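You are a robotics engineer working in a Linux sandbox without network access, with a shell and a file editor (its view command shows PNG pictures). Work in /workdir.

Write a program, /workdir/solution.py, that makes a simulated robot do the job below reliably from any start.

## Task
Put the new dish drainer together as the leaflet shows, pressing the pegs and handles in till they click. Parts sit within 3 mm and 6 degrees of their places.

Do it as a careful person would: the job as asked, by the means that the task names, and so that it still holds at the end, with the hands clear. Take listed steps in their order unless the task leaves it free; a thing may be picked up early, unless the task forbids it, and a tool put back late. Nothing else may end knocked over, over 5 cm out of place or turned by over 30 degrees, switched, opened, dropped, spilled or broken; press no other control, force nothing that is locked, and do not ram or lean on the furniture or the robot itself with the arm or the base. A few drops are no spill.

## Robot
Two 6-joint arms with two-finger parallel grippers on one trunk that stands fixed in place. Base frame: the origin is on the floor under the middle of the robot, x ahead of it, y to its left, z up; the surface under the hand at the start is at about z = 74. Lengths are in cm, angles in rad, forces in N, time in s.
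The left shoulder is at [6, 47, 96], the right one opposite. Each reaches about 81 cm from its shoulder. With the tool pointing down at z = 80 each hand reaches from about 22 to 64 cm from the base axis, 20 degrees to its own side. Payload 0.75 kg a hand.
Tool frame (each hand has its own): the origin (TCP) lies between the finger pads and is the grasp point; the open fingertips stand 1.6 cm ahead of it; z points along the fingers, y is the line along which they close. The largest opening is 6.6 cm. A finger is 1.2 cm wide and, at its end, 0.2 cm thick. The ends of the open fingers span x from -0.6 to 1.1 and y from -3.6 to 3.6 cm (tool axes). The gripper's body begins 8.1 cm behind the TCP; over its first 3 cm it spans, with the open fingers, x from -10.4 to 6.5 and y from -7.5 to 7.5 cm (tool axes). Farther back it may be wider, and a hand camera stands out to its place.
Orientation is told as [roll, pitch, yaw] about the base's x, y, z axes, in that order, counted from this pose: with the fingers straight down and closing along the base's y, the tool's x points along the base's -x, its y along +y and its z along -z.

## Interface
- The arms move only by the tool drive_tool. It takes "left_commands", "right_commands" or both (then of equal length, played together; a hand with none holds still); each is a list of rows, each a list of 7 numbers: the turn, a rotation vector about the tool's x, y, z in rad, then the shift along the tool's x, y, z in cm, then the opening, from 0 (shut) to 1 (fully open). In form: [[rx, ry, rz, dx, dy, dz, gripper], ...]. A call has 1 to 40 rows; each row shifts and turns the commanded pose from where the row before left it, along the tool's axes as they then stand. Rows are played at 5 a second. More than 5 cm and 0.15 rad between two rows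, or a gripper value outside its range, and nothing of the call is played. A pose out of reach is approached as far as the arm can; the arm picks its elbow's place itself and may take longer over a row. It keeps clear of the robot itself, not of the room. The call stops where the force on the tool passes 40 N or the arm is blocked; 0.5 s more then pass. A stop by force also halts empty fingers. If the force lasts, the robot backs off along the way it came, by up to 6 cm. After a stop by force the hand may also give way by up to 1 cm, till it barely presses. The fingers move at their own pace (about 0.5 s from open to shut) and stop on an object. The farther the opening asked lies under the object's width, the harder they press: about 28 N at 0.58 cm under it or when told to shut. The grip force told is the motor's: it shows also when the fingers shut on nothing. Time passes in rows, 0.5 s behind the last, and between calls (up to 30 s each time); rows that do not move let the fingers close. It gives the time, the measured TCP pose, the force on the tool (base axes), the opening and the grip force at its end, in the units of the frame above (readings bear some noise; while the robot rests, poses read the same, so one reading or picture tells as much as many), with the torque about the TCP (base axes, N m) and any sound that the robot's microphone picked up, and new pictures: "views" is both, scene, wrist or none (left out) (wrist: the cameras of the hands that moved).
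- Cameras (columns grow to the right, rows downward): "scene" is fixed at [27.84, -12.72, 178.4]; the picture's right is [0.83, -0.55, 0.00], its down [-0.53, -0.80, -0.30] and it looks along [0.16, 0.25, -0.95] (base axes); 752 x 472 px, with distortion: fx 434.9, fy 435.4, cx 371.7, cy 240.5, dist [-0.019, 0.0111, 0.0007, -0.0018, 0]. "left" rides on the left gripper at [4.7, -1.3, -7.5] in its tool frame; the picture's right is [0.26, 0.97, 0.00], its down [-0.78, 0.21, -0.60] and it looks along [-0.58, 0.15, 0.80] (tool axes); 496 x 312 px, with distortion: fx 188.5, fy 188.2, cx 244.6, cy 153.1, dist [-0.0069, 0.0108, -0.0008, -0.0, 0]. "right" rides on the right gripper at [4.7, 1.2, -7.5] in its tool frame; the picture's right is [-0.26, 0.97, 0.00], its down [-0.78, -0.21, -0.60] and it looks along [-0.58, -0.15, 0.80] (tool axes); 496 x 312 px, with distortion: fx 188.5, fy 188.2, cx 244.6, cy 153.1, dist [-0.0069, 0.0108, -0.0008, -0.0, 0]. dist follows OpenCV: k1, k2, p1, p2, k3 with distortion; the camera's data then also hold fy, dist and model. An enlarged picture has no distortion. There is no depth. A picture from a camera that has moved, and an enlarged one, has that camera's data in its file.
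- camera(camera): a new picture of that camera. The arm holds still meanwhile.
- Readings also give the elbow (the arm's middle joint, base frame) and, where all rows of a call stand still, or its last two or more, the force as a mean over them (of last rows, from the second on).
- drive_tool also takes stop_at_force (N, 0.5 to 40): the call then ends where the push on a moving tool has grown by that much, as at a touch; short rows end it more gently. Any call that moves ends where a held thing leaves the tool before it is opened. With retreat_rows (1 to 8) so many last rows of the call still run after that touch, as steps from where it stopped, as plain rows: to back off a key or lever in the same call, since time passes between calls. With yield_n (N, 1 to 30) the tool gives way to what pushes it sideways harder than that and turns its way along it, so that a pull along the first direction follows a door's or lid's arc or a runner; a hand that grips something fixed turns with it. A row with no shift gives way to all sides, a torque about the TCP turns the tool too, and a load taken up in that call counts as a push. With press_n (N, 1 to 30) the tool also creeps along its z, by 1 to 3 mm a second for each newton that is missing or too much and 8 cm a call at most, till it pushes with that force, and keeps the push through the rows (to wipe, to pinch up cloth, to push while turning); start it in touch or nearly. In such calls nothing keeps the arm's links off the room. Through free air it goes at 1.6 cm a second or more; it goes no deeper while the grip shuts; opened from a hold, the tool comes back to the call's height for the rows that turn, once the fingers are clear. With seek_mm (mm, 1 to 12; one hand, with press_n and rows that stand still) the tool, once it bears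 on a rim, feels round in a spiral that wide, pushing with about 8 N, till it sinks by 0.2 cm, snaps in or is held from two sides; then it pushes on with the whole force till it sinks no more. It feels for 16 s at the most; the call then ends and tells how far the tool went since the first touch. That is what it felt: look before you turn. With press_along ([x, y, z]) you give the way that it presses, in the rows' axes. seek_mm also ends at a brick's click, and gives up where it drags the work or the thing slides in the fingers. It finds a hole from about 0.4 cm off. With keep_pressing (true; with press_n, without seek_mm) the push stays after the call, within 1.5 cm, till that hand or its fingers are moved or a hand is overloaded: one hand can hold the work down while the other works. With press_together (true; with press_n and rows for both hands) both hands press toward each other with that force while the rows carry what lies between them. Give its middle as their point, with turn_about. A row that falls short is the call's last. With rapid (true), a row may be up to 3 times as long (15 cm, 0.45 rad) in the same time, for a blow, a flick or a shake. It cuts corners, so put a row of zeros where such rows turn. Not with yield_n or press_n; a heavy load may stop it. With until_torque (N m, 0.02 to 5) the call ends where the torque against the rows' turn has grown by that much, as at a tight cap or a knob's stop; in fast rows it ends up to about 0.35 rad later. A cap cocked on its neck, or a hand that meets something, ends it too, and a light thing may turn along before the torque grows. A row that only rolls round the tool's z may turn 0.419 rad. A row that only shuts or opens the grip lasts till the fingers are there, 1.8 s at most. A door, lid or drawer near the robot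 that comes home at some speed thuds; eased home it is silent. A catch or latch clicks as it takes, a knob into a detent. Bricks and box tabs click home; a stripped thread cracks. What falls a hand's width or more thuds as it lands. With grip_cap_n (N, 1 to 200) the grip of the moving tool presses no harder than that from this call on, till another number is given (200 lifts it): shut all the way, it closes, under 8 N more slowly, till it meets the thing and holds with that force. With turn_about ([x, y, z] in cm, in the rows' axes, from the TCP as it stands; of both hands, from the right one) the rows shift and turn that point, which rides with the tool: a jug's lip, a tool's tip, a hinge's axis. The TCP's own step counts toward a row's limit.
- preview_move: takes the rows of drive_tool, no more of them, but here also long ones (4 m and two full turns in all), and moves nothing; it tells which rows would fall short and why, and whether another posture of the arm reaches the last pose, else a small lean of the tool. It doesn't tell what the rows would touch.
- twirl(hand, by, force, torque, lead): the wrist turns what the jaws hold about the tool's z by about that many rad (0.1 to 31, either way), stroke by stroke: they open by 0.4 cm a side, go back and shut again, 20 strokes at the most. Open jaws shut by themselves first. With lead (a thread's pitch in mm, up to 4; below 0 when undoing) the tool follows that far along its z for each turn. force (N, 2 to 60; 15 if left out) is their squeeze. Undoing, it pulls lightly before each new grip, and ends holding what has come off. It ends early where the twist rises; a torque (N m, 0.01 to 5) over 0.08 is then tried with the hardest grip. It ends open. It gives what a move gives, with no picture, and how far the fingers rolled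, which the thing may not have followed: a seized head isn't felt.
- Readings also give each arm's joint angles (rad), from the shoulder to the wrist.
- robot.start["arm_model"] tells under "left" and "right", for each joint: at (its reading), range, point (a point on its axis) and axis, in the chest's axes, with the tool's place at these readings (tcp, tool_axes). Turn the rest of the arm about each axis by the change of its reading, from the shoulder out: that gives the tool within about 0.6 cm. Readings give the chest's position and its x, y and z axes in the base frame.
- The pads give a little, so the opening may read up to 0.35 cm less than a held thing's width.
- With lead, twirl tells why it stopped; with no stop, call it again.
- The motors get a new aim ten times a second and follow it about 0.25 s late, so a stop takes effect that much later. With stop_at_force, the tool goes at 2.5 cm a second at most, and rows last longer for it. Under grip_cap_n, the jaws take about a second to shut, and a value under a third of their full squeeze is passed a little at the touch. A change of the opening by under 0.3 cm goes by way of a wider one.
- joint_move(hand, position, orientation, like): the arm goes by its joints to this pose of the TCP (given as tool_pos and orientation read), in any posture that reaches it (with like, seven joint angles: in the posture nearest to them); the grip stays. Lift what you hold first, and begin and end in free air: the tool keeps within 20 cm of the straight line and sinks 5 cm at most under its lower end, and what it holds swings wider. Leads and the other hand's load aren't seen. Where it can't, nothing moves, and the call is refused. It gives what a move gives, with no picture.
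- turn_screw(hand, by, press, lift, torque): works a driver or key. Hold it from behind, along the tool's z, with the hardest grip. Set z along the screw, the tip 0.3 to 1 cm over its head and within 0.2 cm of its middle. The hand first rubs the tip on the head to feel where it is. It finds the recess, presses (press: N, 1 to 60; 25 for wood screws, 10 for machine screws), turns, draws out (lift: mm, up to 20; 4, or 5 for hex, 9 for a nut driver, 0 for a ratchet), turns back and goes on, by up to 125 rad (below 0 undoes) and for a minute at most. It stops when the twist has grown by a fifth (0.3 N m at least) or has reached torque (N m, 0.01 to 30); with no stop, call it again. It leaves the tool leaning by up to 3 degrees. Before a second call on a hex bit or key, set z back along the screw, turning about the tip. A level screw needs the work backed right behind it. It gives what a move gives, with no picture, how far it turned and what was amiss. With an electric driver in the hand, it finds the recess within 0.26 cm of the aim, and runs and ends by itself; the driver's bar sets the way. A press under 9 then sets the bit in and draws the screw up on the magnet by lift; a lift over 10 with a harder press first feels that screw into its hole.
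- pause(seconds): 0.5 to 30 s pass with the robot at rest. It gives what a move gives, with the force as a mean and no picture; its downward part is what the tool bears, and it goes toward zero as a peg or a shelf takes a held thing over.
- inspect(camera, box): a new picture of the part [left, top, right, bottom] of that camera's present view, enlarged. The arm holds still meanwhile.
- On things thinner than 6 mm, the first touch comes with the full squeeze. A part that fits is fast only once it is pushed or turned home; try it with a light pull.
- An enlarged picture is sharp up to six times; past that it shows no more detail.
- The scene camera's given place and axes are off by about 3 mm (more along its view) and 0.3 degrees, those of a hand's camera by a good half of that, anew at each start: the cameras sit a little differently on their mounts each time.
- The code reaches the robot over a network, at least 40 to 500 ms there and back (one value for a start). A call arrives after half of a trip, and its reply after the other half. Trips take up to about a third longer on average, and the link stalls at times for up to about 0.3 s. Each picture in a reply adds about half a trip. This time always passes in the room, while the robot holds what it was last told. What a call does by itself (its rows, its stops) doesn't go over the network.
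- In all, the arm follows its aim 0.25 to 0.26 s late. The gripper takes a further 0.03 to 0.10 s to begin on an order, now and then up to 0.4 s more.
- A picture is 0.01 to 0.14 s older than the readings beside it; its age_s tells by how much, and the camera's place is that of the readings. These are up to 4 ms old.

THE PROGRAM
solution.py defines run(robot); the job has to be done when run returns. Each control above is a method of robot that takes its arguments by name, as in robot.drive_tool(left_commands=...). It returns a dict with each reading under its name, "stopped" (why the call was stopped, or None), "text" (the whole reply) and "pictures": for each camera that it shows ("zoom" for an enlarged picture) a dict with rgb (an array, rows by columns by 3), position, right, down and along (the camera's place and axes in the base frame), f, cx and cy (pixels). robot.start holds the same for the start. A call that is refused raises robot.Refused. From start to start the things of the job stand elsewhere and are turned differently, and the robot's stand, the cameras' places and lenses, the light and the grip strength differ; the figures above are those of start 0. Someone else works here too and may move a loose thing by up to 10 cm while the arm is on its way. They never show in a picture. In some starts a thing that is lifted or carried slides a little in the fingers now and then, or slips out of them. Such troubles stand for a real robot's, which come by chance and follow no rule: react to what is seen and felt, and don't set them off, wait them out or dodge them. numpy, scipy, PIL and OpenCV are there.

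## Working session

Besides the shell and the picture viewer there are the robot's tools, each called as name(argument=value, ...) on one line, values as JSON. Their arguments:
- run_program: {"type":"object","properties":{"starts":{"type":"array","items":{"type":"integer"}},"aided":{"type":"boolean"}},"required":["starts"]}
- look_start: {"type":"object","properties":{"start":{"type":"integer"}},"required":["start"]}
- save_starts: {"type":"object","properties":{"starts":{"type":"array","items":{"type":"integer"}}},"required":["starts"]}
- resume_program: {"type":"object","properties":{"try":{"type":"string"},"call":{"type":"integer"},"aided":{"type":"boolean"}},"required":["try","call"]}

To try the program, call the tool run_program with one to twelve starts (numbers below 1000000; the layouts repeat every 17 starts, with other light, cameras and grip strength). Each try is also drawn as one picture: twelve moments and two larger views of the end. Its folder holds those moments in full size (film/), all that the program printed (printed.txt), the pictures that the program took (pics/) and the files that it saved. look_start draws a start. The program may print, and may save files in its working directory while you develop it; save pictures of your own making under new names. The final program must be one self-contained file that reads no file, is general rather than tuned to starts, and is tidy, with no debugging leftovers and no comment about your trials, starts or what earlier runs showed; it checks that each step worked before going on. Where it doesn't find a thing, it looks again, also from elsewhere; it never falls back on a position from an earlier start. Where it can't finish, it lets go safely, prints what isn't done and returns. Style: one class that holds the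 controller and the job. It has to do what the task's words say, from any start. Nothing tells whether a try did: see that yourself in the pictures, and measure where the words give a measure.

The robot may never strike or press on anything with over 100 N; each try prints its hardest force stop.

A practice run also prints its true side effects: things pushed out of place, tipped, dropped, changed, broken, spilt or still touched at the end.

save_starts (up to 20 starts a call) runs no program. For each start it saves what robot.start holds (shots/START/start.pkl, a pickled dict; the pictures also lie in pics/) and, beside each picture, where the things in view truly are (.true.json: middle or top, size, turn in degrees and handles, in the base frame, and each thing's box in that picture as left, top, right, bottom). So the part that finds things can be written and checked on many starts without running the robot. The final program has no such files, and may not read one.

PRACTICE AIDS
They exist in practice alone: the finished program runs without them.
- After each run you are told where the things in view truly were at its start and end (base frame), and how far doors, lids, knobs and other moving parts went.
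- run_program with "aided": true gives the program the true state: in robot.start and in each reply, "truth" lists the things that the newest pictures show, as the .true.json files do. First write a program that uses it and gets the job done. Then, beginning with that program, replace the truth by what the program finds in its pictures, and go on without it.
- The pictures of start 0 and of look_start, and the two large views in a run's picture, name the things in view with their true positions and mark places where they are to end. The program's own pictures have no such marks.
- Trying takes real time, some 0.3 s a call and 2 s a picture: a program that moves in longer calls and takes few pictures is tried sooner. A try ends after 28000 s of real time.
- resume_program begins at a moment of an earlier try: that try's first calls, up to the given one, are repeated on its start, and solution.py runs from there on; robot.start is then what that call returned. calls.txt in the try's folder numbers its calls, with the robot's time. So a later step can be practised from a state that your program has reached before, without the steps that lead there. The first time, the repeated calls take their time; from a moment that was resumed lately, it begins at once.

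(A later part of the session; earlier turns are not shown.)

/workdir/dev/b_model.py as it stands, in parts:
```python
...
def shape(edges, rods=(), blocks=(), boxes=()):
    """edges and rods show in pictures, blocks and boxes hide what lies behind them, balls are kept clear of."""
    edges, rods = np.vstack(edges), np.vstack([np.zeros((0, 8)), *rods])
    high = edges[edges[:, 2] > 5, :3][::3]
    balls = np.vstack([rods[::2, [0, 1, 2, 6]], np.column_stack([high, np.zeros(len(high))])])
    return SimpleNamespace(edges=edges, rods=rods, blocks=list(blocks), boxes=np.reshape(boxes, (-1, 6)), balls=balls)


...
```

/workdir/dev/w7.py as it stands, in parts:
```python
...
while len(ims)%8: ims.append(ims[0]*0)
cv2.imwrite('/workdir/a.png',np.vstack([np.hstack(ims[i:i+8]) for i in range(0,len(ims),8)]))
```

View /workdir/runs/040_start130/film.png

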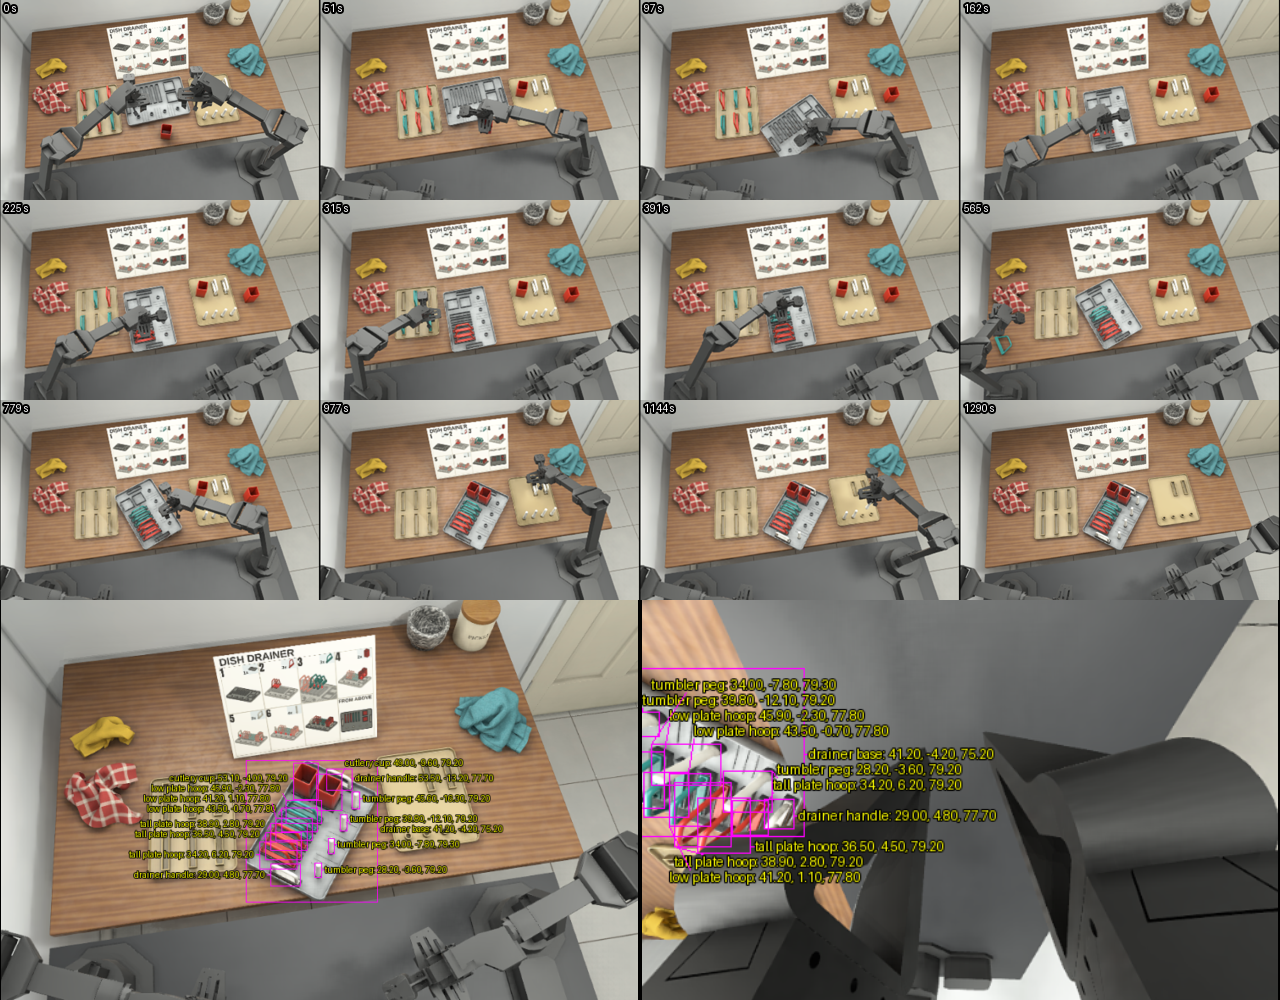

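```bash
cd /workdir; cat > dev/meas.py <<'E'
import sys,numpy as np
S=[('t',-11.8+2.9*k,4.2) for k in range(3)]+[('l',-11.8+2.9*k,4.2) for k in range(3,6)]+[('c',9.5,y) for y in(.2,7.2)]+[('p',x,-7.2) for x in(-10.8,-3.6,3.6,10.8)]+[('h',x,0) for x in(-15.2,15.2)]
K='tttlllccpppphh'; Z=dict(t=79.2,l=77.8,c=79.2,p=79.2,h=77.7)
for line in sys.stdin:
    if not line.strip(): continue
    name,*it=line.split('|'); it=[list(map(float,x.split())) for x in it]; b,P=it[0],it[1:]; assert len(P)==14,name
    best=None
    for dy in np.arange(-.5,.51,.1):
        a=np.radians(b[2]+dy); R=np.array([[np.cos(a),-np.sin(a)],[np.sin(a),np.cos(a)]]); d=[];used=set()
        for k,p in zip(K,P):
            e,j=min((np.linalg.norm(R@s[1:]+b[:2]-np.array(p[:2])),j) for j,s in enumerate(S) if s[0]==k); d.append(e); used.add(j)
        if best is None or np.square(d).sum()<best[0]: best=np.square(d).sum(),max(d),len(used)
    yaw=max(abs((p[3]-b[2]+45)%90-45) for k,p in zip(K,P) if k!='p')
    print(name,'seats filled',best[2],'worst xy %.2f'%best[1],'worst dz %.1f'%max(abs(p[2]-Z[k]) for k,p in zip(K,P)),'worst turn',yaw)
E
python dev/meas.py <<'E'
124|50.6 -2.3 -32|45.3 5.9 79.2 148|42.8 7.5 79.2 149|47.8 4.4 79.2 148|52.7 1.4 77.8 148|50.2 2.9 77.8 149|55.1 -0.2 77.8 148|58.8 -7.2 79.2 58|62.5 -1.2 79.2 58|55.9 -14.1 79.2|49.9 -10.3 79.2|43.8 -6.5 79.3|37.6 -2.8 79.2|37.7 5.7 77.7 -32|63.6 -10.3 77.7 -32
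125|41.3 5.8 -15|36.6 11.3 79.2 -14|30.9 12.8 79.2 -15|33.7 12.0 79.2 -14|42.2 9.8 77.8 -15|45.0 9.1 77.8 -15|39.4 10.6 77.8 166|52.3 10.3 79.2 -15|50.5 3.5 79.2 75|29.0 1.5 79.2|35.9 -0.4 79.2|43.0 -2.1 79.2|49.9 -3.9 79.2|56.0 1.9 77.7 -15|26.6 9.6 77.7 -15
126|46.0 7.4 -8|40.6 12.5 79.2 -8|34.9 13.3 79.2 -8|37.8 12.9 79.2 -8|46.4 11.6 77.8 -8|49.3 11.2 77.8 -8|43.5 12.0 77.8 -8|56.4 13.2 79.2 -8|55.4 6.3 79.2 82|34.3 1.8 79.2|41.4 0.7 79.2|48.5 -0.3 79.2|55.7 -1.2 79.2|30.9 9.6 77.7 -8|61.0 5.3 77.7 -8
127|45.2 4.5 -11|37.2 10.2 79.2 -11|34.4 10.8 79.2 -11|40.0 9.7 79.2 -11|45.8 8.6 77.8 -11|48.6 8.1 77.8 169|42.9 9.2 77.8 -11|54.5 2.9 79.2 -101|55.8 9.7 79.2 79|33.2 -0.7 79.2|40.3 -2.0 79.2|47.3 -3.3 79.2|54.4 -4.6 79.2|60.1 1.6 77.7 -11|30.2 7.3 77.7 -11
128|41.8 2.2 -28|36.0 10.1 79.2 -28|33.4 11.5 79.2 -28|38.5 8.8 79.2 -28|43.7 6.0 77.8 152|41.1 7.3 77.8 -28|46.2 4.6 77.8 -28|50.3 -2.1 79.2 151|53.6 4.0 79.2 152|48.0 -9.3 79.2|41.6 -5.9 79.2|35.2 -2.5 79.2|28.8 0.9 79.2|55.2 -5.0 77.7 -28|28.5 9.4 77.7 -29
129|45.9 -0.4 -28|40.0 7.6 79.2 -28|37.5 8.9 79.2 -28|42.6 6.2 79.2 152|45.2 4.8 77.8 -28|50.3 2.1 77.8 -28|47.7 3.5 77.8 -28|54.4 -4.6 79.2 62|57.7 1.5 79.2 152|52.1 -11.8 79.2|45.7 -8.4 79.2|39.3 -4.9 79.2|33.0 -1.6 79.2|59.3 -7.5 77.7 -28|32.5 6.8 77.7 -29
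130|41.2 -4.2 -36|36.5 4.5 79.2 144|34.2 6.2 79.2 144|38.9 2.8 79.2 144|43.5 -0.7 77.8 144|41.2 1.1 77.8 -36|45.9 -2.3 77.8 144|53.1 -4.0 79.2 -126|49.0 -9.6 79.2 -36|45.6 -16.3 79.2|39.8 -12.1 79.2|34.0 -7.8 79.3|28.2 -3.6 79.2|29.0 4.8 77.7 -36|53.5 -13.2 77.7 -36
131|41.2 1.0 -8|33.0 6.4 79.2 -8|30.2 6.9 79.2 -8|35.9 6.0 79.2 -8|41.7 5.2 77.8 -8|44.5 4.8 77.8 -8|38.8 5.6 77.8 -8|50.7 -0.2 79.2 -8|51.6 6.7 79.2 82|50.8 -7.7 79.2|43.7 -6.7 79.2|36.5 -5.7 79.2|29.4 -4.5 79.2|56.3 -1.2 77.7 -8|26.2 3.2 77.7 -8
132|40.9 -6.3 -36|36.1 2.3 79.2 144|33.7 4.0 79.2 145|38.4 0.6 79.2 144|43.2 -2.8 77.8 144|40.8 -1.1 77.8 -36|45.5 -4.5 77.8 144|52.8 -6.0 79.2 -125|48.7 -11.7 79.2 -125|45.3 -18.5 79.3|39.6 -14.3 79.2|33.7 -10.1 79.2|27.8 -5.9 79.2|28.5 2.5 77.7 -36|53.2 -15.2 77.7 -35
133|45.9 1.4 -26|39.8 9.2 79.2 -26|37.2 10.5 79.2 -26|42.4 7.9 79.2 -26|47.6 5.3 77.8 -26|45.0 6.6 77.8 -26|50.2 4.0 77.8 -26|54.4 -2.6 79.2 64|57.6 3.6 79.2 -116|52.3 -9.9 79.2|45.9 -6.7 79.2|39.4 -3.6 79.2|33.0 -0.3 79.2|59.5 -5.3 77.7 -26|32.3 8.2 77.7 -27
134|41.3 -1.1 -40|37.2 7.9 79.2 -40|35.0 9.7 79.2 -40|39.4 6.0 79.2 -40|43.8 2.3 77.8 -40|41.6 4.2 77.8 140|46.1 0.4 77.8 -40|48.8 -7.0 79.2 -40|53.2 -1.7 79.2 50|28.5 0.2 79.2|33.9 -4.4 79.2|39.5 -8.9 79.2|45.0 -13.7 79.2|29.7 8.7 77.7 -40|53.0 -10.8 77.7 -39
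135|42.3 2.9 -29|39.2 9.6 79.2 -30|34.1 12.4 79.2 -30|36.7 11.0 79.2 -29|44.2 6.7 77.8 -29|46.8 5.2 77.8 -29|41.7 8.1 77.8 -29|54.1 4.5 79.2 61|50.7 -1.6 79.2 61|48.2 -8.7 79.2|41.9 -5.1 79.2|35.5 -1.6 79.2|29.3 1.9 79.2|55.6 -4.6 77.7 -30|29.1 10.4 77.7 -29
E
python - <<'E'
import cv2,glob,numpy as np
ims=[]
for d in sorted(glob.glob('/workdir/runs/040_*')):
    im=cv2.imread(sorted(glob.glob(d+'/film/11_*'))[0]); h,w=im.shape[:2]
    im=cv2.resize(im[int(.22*h):int(.85*h),int(.18*w):int(.85*w)],(400,235),interpolation=cv2.INTER_CUBIC); cv2.putText(im,d[-3:],(4,18),0,.6,(0,255,255),2); ims.append(im)
print(h,w); cv2.imwrite('/workdir/a.png',np.vstack([np.hstack(ims[i:i+3]) for i in range(0,12,3)]))
E
```

```text
124 seats filled 14 worst xy 0.09 worst dz 0.1 worst turn 1.0
125 seats filled 14 worst xy 0.17 worst dz 0.0 worst turn 1.0
126 seats filled 14 worst xy 0.11 worst dz 0.0 worst turn 0.0
127 seats filled 14 worst xy 0.14 worst dz 0.0 worst turn 0.0
128 seats filled 14 worst xy 0.11 worst dz 0.0 worst turn 1.0
129 seats filled 14 worst xy 0.16 worst dz 0.0 worst turn 1.0
130 seats filled 14 worst xy 0.12 worst dz 0.1 worst turn 0.0
131 seats filled 14 worst xy 0.13 worst dz 0.0 worst turn 0.0
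132 seats filled 14 worst xy 0.18 worst dz 0.1 worst turn 1.0
133 seats filled 14 worst xy 0.18 worst dz 0.0 worst turn 1.0
134 seats filled 14 worst xy 0.15 worst dz 0.0 worst turn 1.0
135 seats filled 14 worst xy 0.12 worst dz 0.0 worst turn 1.0
400 640
```

View /workdir/a.png

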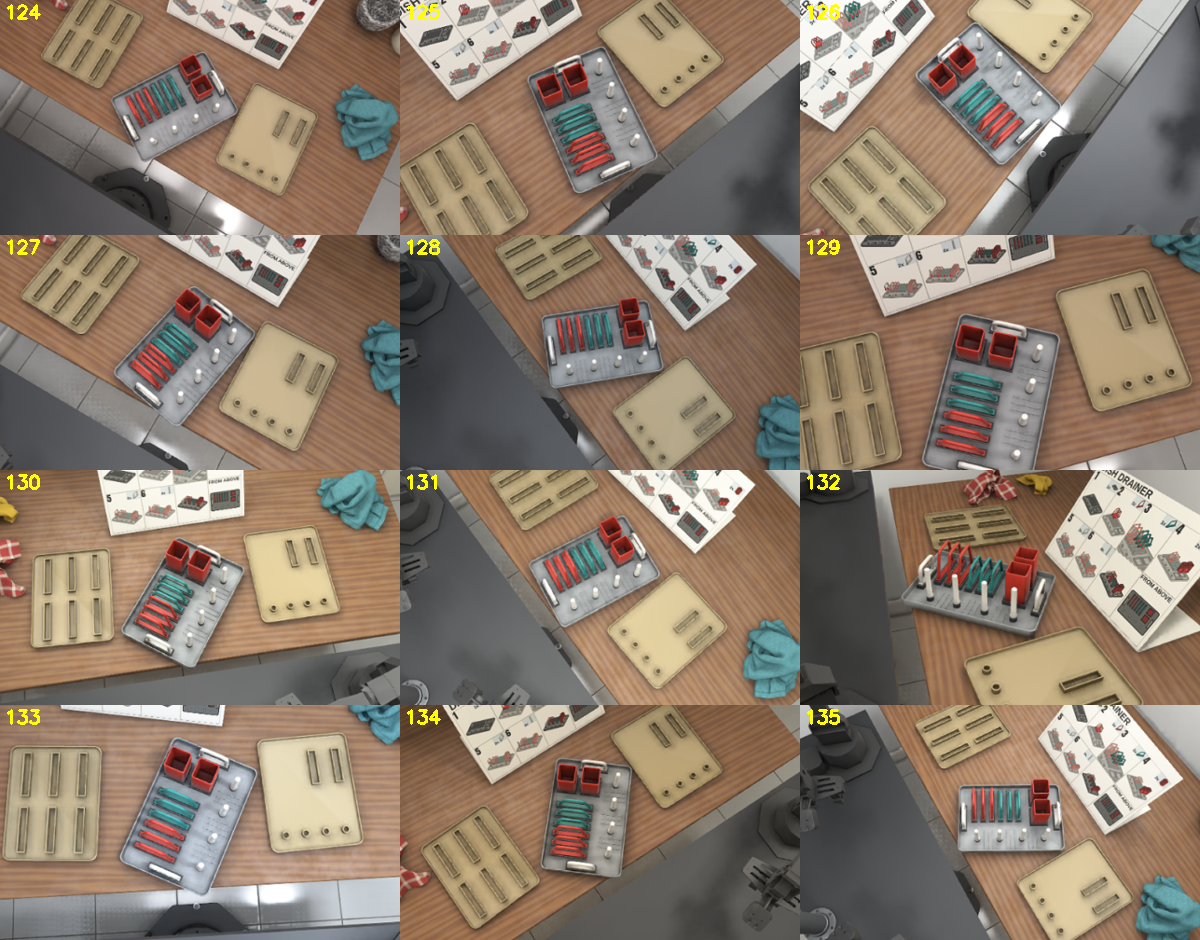

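```bash
cd /workdir; a=$(grep -n "^def make_view" solution.py | cut -d: -f1); b=$(grep -n "^# -* grasps" solution.py | cut -d: -f1); echo $a $b; sed -n "$((a-4)),$((b))p" solution.py | cut -c1-210 | head -420
```

```text
247 757

# ---------------------------------------------------------------- pictures


def make_view(picture):
    """An undistorted picture with its camera's pose and the channels in which edges are sought."""
    T = np.eye(4)
    T[:3, :3] = Rotation.from_matrix(np.column_stack([picture[k] for k in ("right", "down", "along")])).as_matrix()
    T[:3, 3] = picture["position"]
    rgb = picture["rgb"].astype(np.float32)
    r, g, b = cv2.split(rgb)
    channels = [np.log(0.4 * g + 0.6 * b + 30),
                1.5 * np.clip((r - g) / (r + g + 20), 0.1, 0.6),
                1.5 * np.clip((g - r) / (r + g + 20), 0.0, 0.5),
                np.log(r + 30),
                4 * np.log(b + 200) - 2 * np.log(r + 200),
                2 * np.log(r + 30) - 1.2 * np.log(b + 30)]
    return SimpleNamespace(T=T, f=picture["f"], centre=np.array([picture["cx"], picture["cy"]]), rgb=rgb,
                           channels=channels, slopes={}, hidden=np.zeros(r.shape, np.uint8), fingers=None)


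def slopes(view, blur):
    """Gradients (channel, row, column, 2) of the view at this blur, scaled to the height of a step."""
    if blur not in view.slopes:
        soft = [cv2.GaussianBlur(c, (0, 0), blur) for c in view.channels]
        gain = 2.5 * math.hypot(blur, 0.9) / 8
        view.slopes[blur] = np.stack([np.dstack([cv2.Sobel(c, -1, 1, 0), cv2.Sobel(c, -1, 0, 1)]) for c in soft]) * gain
    return view.slopes[blur]


def project(view, points):
    """Pixels and depths of points."""
    q = (np.asarray(points, float) - view.T[:3, 3]) @ view.T[:3, :3]
    depth = np.maximum(q[..., 2], 0.5)
    return view.centre + view.f * q[..., :2] / depth[..., None], depth


def box_round(view, point, half):
    """The part of the view that reaches so far round the point."""
    middle, depth = project(view, point)
    middle = np.clip(middle, 0, view.hidden.shape[::-1])
    return [*(middle - half * view.f / depth), *(middle + half * view.f / depth)]


def lookup(image, pixels, outside=0):
    """The image's values at the nearest pixels."""
    x, y = np.rint(np.clip(pixels, -1, 9999)).astype(int).T
    inside = (x >= 0) & (y >= 0) & (x < image.shape[1]) & (y < image.shape[0])
    return np.where(inside, image[np.where(inside, y, 0), np.where(inside, x, 0)], outside).T


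def paint_hull(mask, pixels):
    corners = np.rint(np.clip(pixels, -8000, 8000) * 8).astype(np.int32)
    cv2.fillConvexPoly(mask, cv2.convexHull(corners), 1, shift=3)


def silhouette(view, kind, T, whole=True):
    """The pixels that the thing covers, or its rods alone."""
    mask = np.zeros_like(view.hidden)
    form = SHAPES[kind]
    for corners in form.blocks * whole:
        pixels, depth = project(view, carry(T, corners))
        if depth.min() > 1:
            paint_hull(mask, pixels)
    if len(form.rods):
        centres = carry(T, form.rods[:, :3])
        across = unit(np.cross(centres - view.T[:3, 3], view.T[:3, 1]))
        other = unit(np.cross(across, centres - view.T[:3, 3]))
        angles = np.arange(12)[:, None, None] * math.pi / 6
        pixels, depth = project(view, centres + form.rods[:, 6:7] * (np.cos(angles) * across + np.sin(angles) * other))
        for k in np.flatnonzero(depth.min(axis=0) > 1):
            paint_hull(mask, pixels[:, k])
    return mask


def grown(mask, pixels):
    size = 2 * max(1, round(pixels)) + 1
    return cv2.dilate(mask, np.ones((size, size), np.uint8))


def edges_of(view, kind, T, hidden=None, above=-1.0):
    """The edges that a thing at T shows in the view: point, tangent, way to the brighter side (own axes), channel."""
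    form = SHAPES[kind]
    eye = carry(inverse(T), view.T[:3, 3])
    e = form.edges
    sight = unit(eye - e[:, :3])
    first, second = (e[:, 6:9] * sight).sum(1) > 0.06, (e[:, 9:12] * sight).sum(1) > 0.06
    both, outline = first & second, (first != second) & (e[:, 20] > 0)
    contrast = np.where(both, e[:, 18] - e[:, 19], np.where(e[:, 21] >= 0, 1, np.where(first, e[:, 18], e[:, 19]) - FLOOR))
    side = np.where(first[:, None], e[:, 12:15], e[:, 15:18]) * np.sign(contrast)[:, None]
    channel = np.where(both, e[:, 22], np.maximum(e[:, 21], LIGHT))
    rows = [np.column_stack([e[:, :6], side, channel, outline])[(both | outline) & (contrast != 0)]]
    r = form.rods
    sight = unit(eye - r[:, :3])
    across = np.cross(r[:, 3:6], sight)
    slant = np.linalg.norm(across, axis=1)
    sides = [(r[slant > 0.12], sign * unit(across[slant > 0.12])) for sign in (-1, 1)]
    for k in np.flatnonzero((slant[1:-1] < np.minimum(slant[:-2], slant[2:]) - 1e-4) & (slant[1:-1] < 0.14)) + 1:
        sides.append((r[[k] * 24], unit(np.cross(ring(1, 1, 1, 0.26)[1], sight[k]))))
    for centres, out in sides:
        along = unit(np.cross(out, eye - centres[:, :3]))
        rows.append(np.column_stack([centres[:, :3] + centres[:, 6:7] * out, along, -out, centres[:, 7], np.ones(len(out))]))
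    rows = np.vstack(rows)
    pixels, normals, depth = edge_pixels(view, rows, T)
    covered = view.hidden if hidden is None else view.hidden | hidden
    keep = (lookup(covered, pixels + 3 * normals, 1) == 0) & (lookup(covered, pixels - 3 * normals, 1) == 0)
    keep &= (depth > 2) & (rows[:, 2] > above)
    if form.blocks:
        keep &= (rows[:, 10] == 0) | (lookup(silhouette(view, kind, T, kind != "handle"), pixels - 2.5 * normals) == 0)
    rows = rows[keep]
    if view.fingers:
        mount, opening = view.fingers
        rays = mount[:3, 3] + np.linspace(0.25, 0.97, 30)[:, None, None] * (carry(mount @ inverse(view.T) @ T, rows[:, :3]) - mount[:3, 3])
        rows = rows[hand_gaps(rays, opening + 0.24 * (1.6 - rays[..., 2]))[:2].min(axis=(0, 1)) > 0]
    if len(form.boxes):
        ray = eye - rows[:, None, :3]
        ray[np.abs(ray) < 1e-6] = 1e-6
        a, b = (form.boxes[:, :3] + 0.04 - rows[:, None, :3]) / ray, (form.boxes[:, 3:] - 0.04 - rows[:, None, :3]) / ray
        enter, leave = np.minimum(a, b).max(2), np.maximum(a, b).min(2)
        rows = rows[~((enter < leave) & (enter > 0)).any(1)]
    return rows


def edge_pixels(view, rows, T):
    """Pixels of the edges, their normals in the picture (toward the brighter side) and their depths."""
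    points = carry(T, rows[:, :3])
    pixels, depth = project(view, points)
    along = project(view, points + 0.02 * rows[:, 3:6] @ T[:3, :3].T)[0] - pixels
    side = project(view, points + 0.02 * rows[:, 6:9] @ T[:3, :3].T)[0] - pixels
    normals = unit(along[:, ::-1] * [1, -1])
    return pixels, normals * np.where((normals * side).sum(1) < 0, -1, 1)[:, None], depth


def match_edges(view, rows, T, reach):
    """For each edge: its pixel, its normal, the way along that to the best edge in the picture, and that one's weight."""
    pixels, normals, _ = edge_pixels(view, rows, T)
    blur = 2.0 if reach > 7 else 1.0
    ways = np.arange(-math.ceil(reach) - 1, math.ceil(reach) + 2)
    probes = (pixels[:, None] + ways[None, :, None] * normals[:, None]).astype(np.float32)
    found = np.zeros(probes.shape, np.float32)
    for channel in np.unique(rows[:, 9]).astype(int):
        mine = rows[:, 9] == channel
        found[mine] = cv2.remap(slopes(view, blur)[channel], probes[mine], None, cv2.INTER_LINEAR)
    rise = (found * normals[:, None]).sum(2)
    rise = np.where(rows[:, 9:10] == PALE, np.abs(rise), rise)
    straight = rise > 0.88 * np.linalg.norm(found, axis=2)
    left, mid, right = rise[:, :-2], rise[:, 1:-1], rise[:, 2:]
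    worth = np.clip((mid - 0.03) / 0.12, 0, 1) * straight[:, 1:-1] * (mid >= left) * (mid > right)
    best = np.argmax(worth * np.sqrt(np.clip(mid, 0, 0.6)) * np.exp(-(ways[1:-1] / reach) ** 2), axis=1)
    k = np.arange(len(rows)), best
    fine = 0.5 * (left[k] - right[k]) / np.minimum(left[k] - 2 * mid[k] + right[k], -1e-6)
    return pixels, normals, ways[1:-1][best] + np.clip(fine, -0.5, 0.5), worth[k]


def edge_rates(view, rows, T, normals, pivot):
    """How far each edge moves along its normal for a shift, and a turn about the pivot (outer axes)."""
    points = carry(T, rows[:, :3])
    pixels, depth = project(view, points)
    slant = ((pixels - view.centre) * normals).sum(1) / view.f
    rate = np.column_stack([normals, -slant]) @ view.T[:3, :3].T * (view.f / depth)[:, None]
    return np.hstack([rate, np.cross(points - pivot, rate)])


def refine(view, rows, T, prior, spread, reaches):
    """Moves T till its edges lie on the picture's. prior: the expected pose's frame (T's own at that pose, pivot) and spread."""
    expected, frame = prior
    axes = np.kron(np.eye(2), frame[:3, :3])
    stiffness = axes @ np.diag(1 / np.square(spread)) @ axes.T
    offset = inverse(expected) @ frame
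    for reach in reaches:
        _, normals, way, weight = match_edges(view, rows, T, reach)
        here = T @ offset
        rates, gone = edge_rates(view, rows, T, normals, here[:3, 3]), step_between(frame, here)
        step, scale = np.zeros(6), max(0.7, reach / 4)
        for soft in (2.0, 1.4, 1.0, 1.0):
            w = weight / (1 + ((way - rates @ step) / (soft * scale)) ** 2) ** 2 / (2.5 * scale) ** 2
            step = np.linalg.solve(rates.T * w @ rates + stiffness, rates.T * w @ way - stiffness @ gone)
        T = moved(here, step) @ inverse(offset)
    return pose(T[:3, 3], turn_of(T))


def agreement(view, rows, T):
    """The share of the edges that the picture shows in their places."""
    if len(rows) < 12:
        return 0.0
    _, _, way, weight = match_edges(view, rows, T, 2.5)
    return float(np.mean(np.sqrt(weight) * np.exp(-(way / 1.5) ** 2)))


def hide_fingers(view, tool, opening):
    """Marks the pixels of a hand's view that its own fingers cover."""
    wedge = [(x, y, z) for z, xs, ys in ((1.65, (-0.4, 0.9), (0, 0.3)), (-4.4, (-2.6, 2.7), (0, 2.2))) for x in xs for y in ys]
    root = [(x, y, z) for z, xs in ((-4.0, (-3.0, 2.5)), (-5.0, (-3.0, 2.9)), (-6.6, (-3.0, 2.3))) for x in xs for y in (0, 4.4)]
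    for side in (-1, 1):
        for corners in (wedge, root):
            paint_hull(view.hidden, project(view, carry(tool, (np.array(corners) + [0, opening / 2, 0]) * [1, side, 1]))[0])
    view.hidden = grown(view.hidden, 2)


def grid(*axes):
    return np.stack(np.meshgrid(*axes, indexing="ij"), -1).reshape(-1, len(axes))


def span(reach, step):
    count = math.floor(reach / step + 0.5)
    return np.arange(-count, count + 1) * step


def likely_steps(view, rows, T, pivot, steps, slack, count):
    """Those few of the steps (shift, turn about the pivot) that best lay the edges within slack pixels of the picture's."""
    rows = rows[np.random.default_rng(0).permutation(len(rows))[:260]]
    _, normals, _ = edge_pixels(view, rows, T)
    sectors = np.rint(np.arctan2(normals[:, 1], normals[:, 0]) * 8 / math.pi).astype(int) % 16
    kinds, index = np.unique(rows[:, 9].astype(int) * 16 + sectors, return_inverse=True)
    maps = []
    for kind in kinds:
        slope = slopes(view, 1.3)[kind // 16]
        rise = slope @ np.float32([math.cos(kind * math.pi / 8), math.sin(kind * math.pi / 8)])
        rise = np.abs(rise) if kind // 16 == PALE else rise
        fit = np.clip((rise - 0.04) / 0.2, 0, 1) * (rise > 0.92 * cv2.magnitude(slope[..., 0].copy(), slope[..., 1].copy()))
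        fit = cv2.GaussianBlur(cv2.dilate(fit, np.ones((2 * slack - 1,) * 2, np.uint8)), (0, 0), slack / 2)
        fit -= 0.7 * cv2.blur(fit, (10 * slack + 1,) * 2)
        maps.append(cv2.copyMakeBorder(np.where(view.hidden > 0, np.float32(0), fit), 1, 1, 1, 1, cv2.BORDER_CONSTANT, value=0))
    maps, arms, scores = np.array(maps), (carry(T, rows[:, :3]) - pivot).astype(np.float32), []
    for chunk in np.array_split(steps, len(steps) // 1500 + 1):
        turns = (view.T[:3, :3].T @ Rotation.from_rotvec(chunk[:, 3:]).as_matrix()).astype(np.float32)
        q = turns @ arms.T + ((pivot + chunk[:, :3] - view.T[:3, 3]) @ view.T[:3, :3]).astype(np.float32)[:, :, None]
        scale = view.f / np.maximum(q[:, 2], 0.5)
        x = np.clip(q[:, 0] * scale + view.centre[0] + 1.5, 0, maps.shape[2] - 1).astype(np.int32)
        y = np.clip(q[:, 1] * scale + view.centre[1] + 1.5, 0, maps.shape[1] - 1).astype(np.int32)
        scores.append(maps[index, y, x].mean(1))
    scores, best = np.concatenate(scores), []
    middle = arms[:: max(1, len(arms) // 6)]
    places = steps[:, None, :3] + np.cross(steps[:, None, 3:], middle)
    apart = 4 * slack * np.linalg.norm(middle.mean(0) + pivot - view.T[:3, 3]) / view.f
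    for _ in range(count):
        k = int(np.argmax(scores))
        best.append(steps[k])
        scores[np.linalg.norm(places - places[k], axis=2).max(1) < apart] = -9
    return best


def about(pivot, step):
    """The motion that turns about the pivot and shifts, as a pose."""
    return pose(pivot + step[:3], step[3:]) @ pose(-pivot)


def scene_edges(view, things, others=()):
    """The edges of several things (kind, pose, height above which it shows) in the base frame, as far as nothing hides them."""
    eye, rows = view.T[:3, 3], []
    covers = [(np.linalg.norm(T[:3, 3] - eye), silhouette(view, kind, T)) for kind, T, _ in [*things, *others]]
    for k, (kind, T, above) in enumerate(things):
        hidden = np.zeros_like(view.hidden)
        for j, (far, cover) in enumerate(covers):
            if j != k and (far < covers[k][0] or not SHAPES[kind].blocks):
                hidden |= cover
        mine = edges_of(view, kind, T, hidden, above)
        mine[:, :9] = (mine[:, :9].reshape(-1, 3) @ T[:3, :3].T).reshape(-1, 9)
        mine[:, :3] += T[:3, 3]
        rows.append(mine)
    return np.vstack(rows)


def register(view, things, others, frame, spread, steps=(), slack=4):
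    """The motion that lays the things on the view, and how well. It is a small one in the frame, or near one of the steps."""
    still, pivot = np.eye(4), frame[:3, 3]
    rows = scene_edges(view, things, others)
    if len(rows) < 12:
        return still, 0.0
    tries = [still]
    if len(steps) > 1:
        tries += [about(pivot, step) for step in likely_steps(view, rows, still, pivot, steps, slack, 4)]
    tries = [refine(view, rows, E, (still, frame), spread, (10, 7, 5, 3)) for E in tries]
    E = max(tries, key=lambda E: agreement(view, rows, E))
    camera, view.T = view.T, inverse(E) @ view.T
    rows = scene_edges(view, things, others)
    view.T = camera
    E = refine(view, rows, E, (still, frame), spread, (4, 3, 2, 2))
    return E, agreement(view, rows, E)


# ---------------------------------------------------------------- the arms

SHOULDER = dict(left=np.array([6.0, 47.0, 96.0]), right=np.array([6.0, -47.0, 96.0]))
UPPER_ARM, FOREARM, HAND, STRETCHED = 30.6, 30.0, 20.0, 59.6
FULL_OPENING = 6.6
STIFFNESS = np.array([90, 240, 230, 25, 80, 10])  # N m per rad
# The robot keeps this hull of the hand (tool axes) out of its own body, which ends at this x and this z.
HULL = np.vstack([grid([-1.8, 1.8], [-4.2, 4.2], [1.6]), grid([-3, 3], [-6.2, 6.2], [-2.5, -6]), grid([-3, 6.8], [-6.2, 6.2], [-8.3])])
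BODY_ENDS = np.array([[18.3], [84.4]])


def wrist_of(hand, T):
    """The wrist's place from the shoulder, for one tool pose or an array of them."""
    return T[..., :3, 3] - HAND * T[..., :3, 2] - SHOULDER[hand]


def joints_of(hand, T):
    """Joint angles (first axis) that give the tool this pose, with the elbow up; the arm is stretched where it is too far."""
    x, y, z = np.moveaxis(wrist_of(hand, T), -1, 0)
    far = np.minimum(np.sqrt(x * x + y * y + z * z), STRETCHED)
    bend = np.arccos((far ** 2 - UPPER_ARM ** 2 - FOREARM ** 2) / (2 * UPPER_ARM * FOREARM))
    waist = np.arctan2(y, x)
    lift = np.arctan2(np.hypot(x, y), z) - np.arctan2(FOREARM * np.sin(bend), UPPER_ARM + FOREARM * np.cos(bend))
    c, s, down, out = (a[..., None] for a in (np.cos(waist), np.sin(waist), np.cos(lift + bend), np.sin(lift + bend)))
    ahead, aside = c * T[..., 0, :3] + s * T[..., 1, :3], c * T[..., 1, :3] - s * T[..., 0, :3]
    under, along = down * ahead - out * T[..., 2, :3], out * ahead + down * T[..., 2, :3]
    return np.array([waist, lift, bend, np.arctan2(aside[..., 2], under[..., 2]), np.arccos(np.clip(along[..., 2], -1, 1)),
                     np.arctan2(along[..., 1], -along[..., 0])])


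def strain(hand, T, margin=0.0):
    """A cost that is below 1 where the arm reaches the pose with room to spare."""
    q = joints_of(hand, T)
    far = np.linalg.norm(wrist_of(hand, T), axis=-1) + margin
    shares = [(far - 54) / 5, (30 - far) / 4, (q[1] - 1.27) / 0.07, (abs(q[3]) - 0.9) / 0.5, (0.8 - q[4]) / 0.4, (q[4] - 1.85) / 0.25,
              (abs(q[5]) - 2.3) / 0.5]
    return np.max(shares, axis=0).clip(0) ** 4


def body_gap(T):
    """How far the hand stays from the robot's body, for one tool pose or an array of them."""
    return (T[..., ::2, :3] @ HULL.T + T[..., ::2, 3:] - BODY_ENDS).max(-2).min(-1)


def pose_of(hand, q):
    """The tool's pose at these joint angles."""
    return (flat(*SHOULDER[hand], q[0]) @ pose(turn=(0, q[1], 0)) @ pose((0, 0, UPPER_ARM), (0, q[2], 0))
            @ flat(0, 0, FOREARM, q[3]) @ pose(turn=(0, q[4], 0)) @ flat(0, 0, HAND, q[5]))


def joint_rates(hand, q):
    """The tool's step (rows) for a turn of each joint (columns)."""
    T = pose_of(hand, q)
    return np.column_stack([step_between(T, pose_of(hand, q + nudge)) for nudge in np.eye(6) * 1e-5]) / 1e-5


def play(q):
    """How far each joint's aim must lead before the joint follows, in rad. The shoulder's grows with its load."""
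    out = UPPER_ARM * math.sin(q[1]) + FOREARM * math.sin(q[1] + q[2])
    return np.array([0.003, 0.00026 * max(out, 25), 0.006, 0.004, 0.0035, 0.0035])


def tool_pose(place, orientation):
    T = pose(place)
    T[:3, :3] = Rotation.from_euler("xyz", orientation).as_matrix()
    return T @ TOOL_DOWN


def bearing(hand, T):
    x, y, _ = T[:3, 3] - SHOULDER[hand]
    return math.atan2(y, x)


def line(hand, A, B, pace):
    """Poses from A (left out) straight to B, turning the way that the wrist can."""
    ends = []
    for T in (A, B):
        angles = Rotation.from_matrix((T @ TOOL_DOWN)[:3, :3]).as_euler("xyz")
        angles[2] = bearing(hand, T) + wrap(angles[2] - bearing(hand, T))
        ends.append(np.r_[T[:3, 3], angles])
    way = ends[1] - ends[0]
    count = max(1, math.ceil(np.linalg.norm(way[:3]) / pace), math.ceil(np.linalg.norm(way[3:]) / (0.03 * pace)))
    return [tool_pose(*np.split(ends[0] + way * k / count, 2)) for k in range(1, count + 1)]


def rows_through(aims, opening):
    """The rows of drive_tool that lead from the first aim through the others."""
    rows = []
    for A, B in zip(aims, aims[1:]):
        step = inverse(A) @ B
        count = max(1, math.ceil(np.linalg.norm(step[:3, 3]) / 4.9), math.ceil(np.linalg.norm(turn_of(step)) / 0.145))
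        turn, shift = turn_of(step) / count, step[:3, 3] / count
        for k in range(count):
            rows.append([*turn.tolist(), *(shift @ pose(turn=k * turn)[:3, :3]).tolist(), min(1.0, max(0.0, opening / FULL_OPENING))])
    return rows


def hide_arm(view, hand, tool, elbow):
    """Marks the pixels of the scene camera's view that this arm covers."""
    joints = [(SHOULDER[hand] - 12 * UP, 11), (SHOULDER[hand], 5.5), (elbow, 6.8), (carry(tool, -HAND * UP), 5),
              (carry(tool, (-2.5, 0, -11)), 9.5), (tool[:3, 3], 3.5)]
    circle = ring(1, 1, 1, 0.4)[1] @ view.T[:3, :3].T
    for pair in zip(joints, joints[1:]):
        paint_hull(view.hidden, project(view, np.vstack([np.add(centre, radius * circle) for centre, radius in pair]))[0])


def hand_gaps(points, opening):
    """How far points (tool axes) lie outside the fingers, their roots, their rail, the camera and the gripper's body."""
    x, y, z = np.moveaxis(points, -1, 0)
    out, back, wide = np.abs(y) - opening / 2, 1.6 - z, np.abs(x - 0.25)
    pieces = [(-back, -out, 0.93 * (out - 0.2 - 0.39 * back), 0.95 * (wide - 0.6 - 0.34 * back), wide - 2.7, out - 4.4),
              (z + 4.1, wide - 2.7, -out, out - 4.4),
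              (z + 6.5, wide - 3.0, np.abs(y) - 7.5),
              (z + 6.4, np.abs(x - 4.7) - 2.0, np.abs(y) - 3.4),
              (z + 8.1, x - 6.5, -10.4 - x, np.abs(y) - 7.5)]
    return np.array([np.max(piece, axis=0) for piece in pieces])


def clearance(tool, opening, balls):
    """The gap between the hand and the nearest of these balls (centre, radius)."""
    near = balls[np.abs(balls[:, :3] - tool[:3, 3]).max(1) < 18]
    return float((hand_gaps((near[:, :3] - tool[:3, 3]) @ tool[:3, :3], opening) - near[:, 3]).min(initial=9))


# ---------------------------------------------------------------- the table from above

CELL = 0.5
MAP_X, MAP_Y = np.arange(12, 88, CELL), np.arange(-66, 70, CELL)
PLANAR = [1.5, 1.5, 0.02, 0.001, 0.001, 0.1]


def from_above(view, image, height):
    """An image of the view, laid out on the map's cells at this height over the table."""
    pixels = project(view, grid(MAP_X, MAP_Y, [TABLE_Z + height]))[0].reshape(len(MAP_X), -1, 2)
    return cv2.remap(image.astype(np.float32), pixels.astype(np.float32), None, cv2.INTER_LINEAR)


def colours(view):
    """Masks of the view's wood, greys, tray colour, red and teal. The wood's own colour sets the white balance."""
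```

```bash
cd /workdir; awk 'length>150' solution.py | wc -l; awk 'length>170' solution.py | wc -l; grep -n -i "trial\|start [0-9]\|earlier run\|debug\|TODO\|open(\|pickle\|print(" solution.py; wc solution.py; grep -c '^$' solution.py; wc -l dev/a_geom.py dev/b_model.py dev/c_vision.py dev/d_arm.py dev/e_survey.py dev/e_zplan.py dev/e_zz_stray.py dev/f_job.py
```

```text
14
0
2143:            print(trouble)
2156:        print("Not done: " + "; ".join(undone) if undone else "The drainer is put together.")
  2160  15298 117601 solution.py
356
    84 dev/a_geom.py
   159 dev/b_model.py
   281 dev/c_vision.py
   124 dev/d_arm.py
   107 dev/e_survey.py
   214 dev/e_zplan.py
   151 dev/e_zz_stray.py
  1078 dev/f_job.py
  2198 total
```

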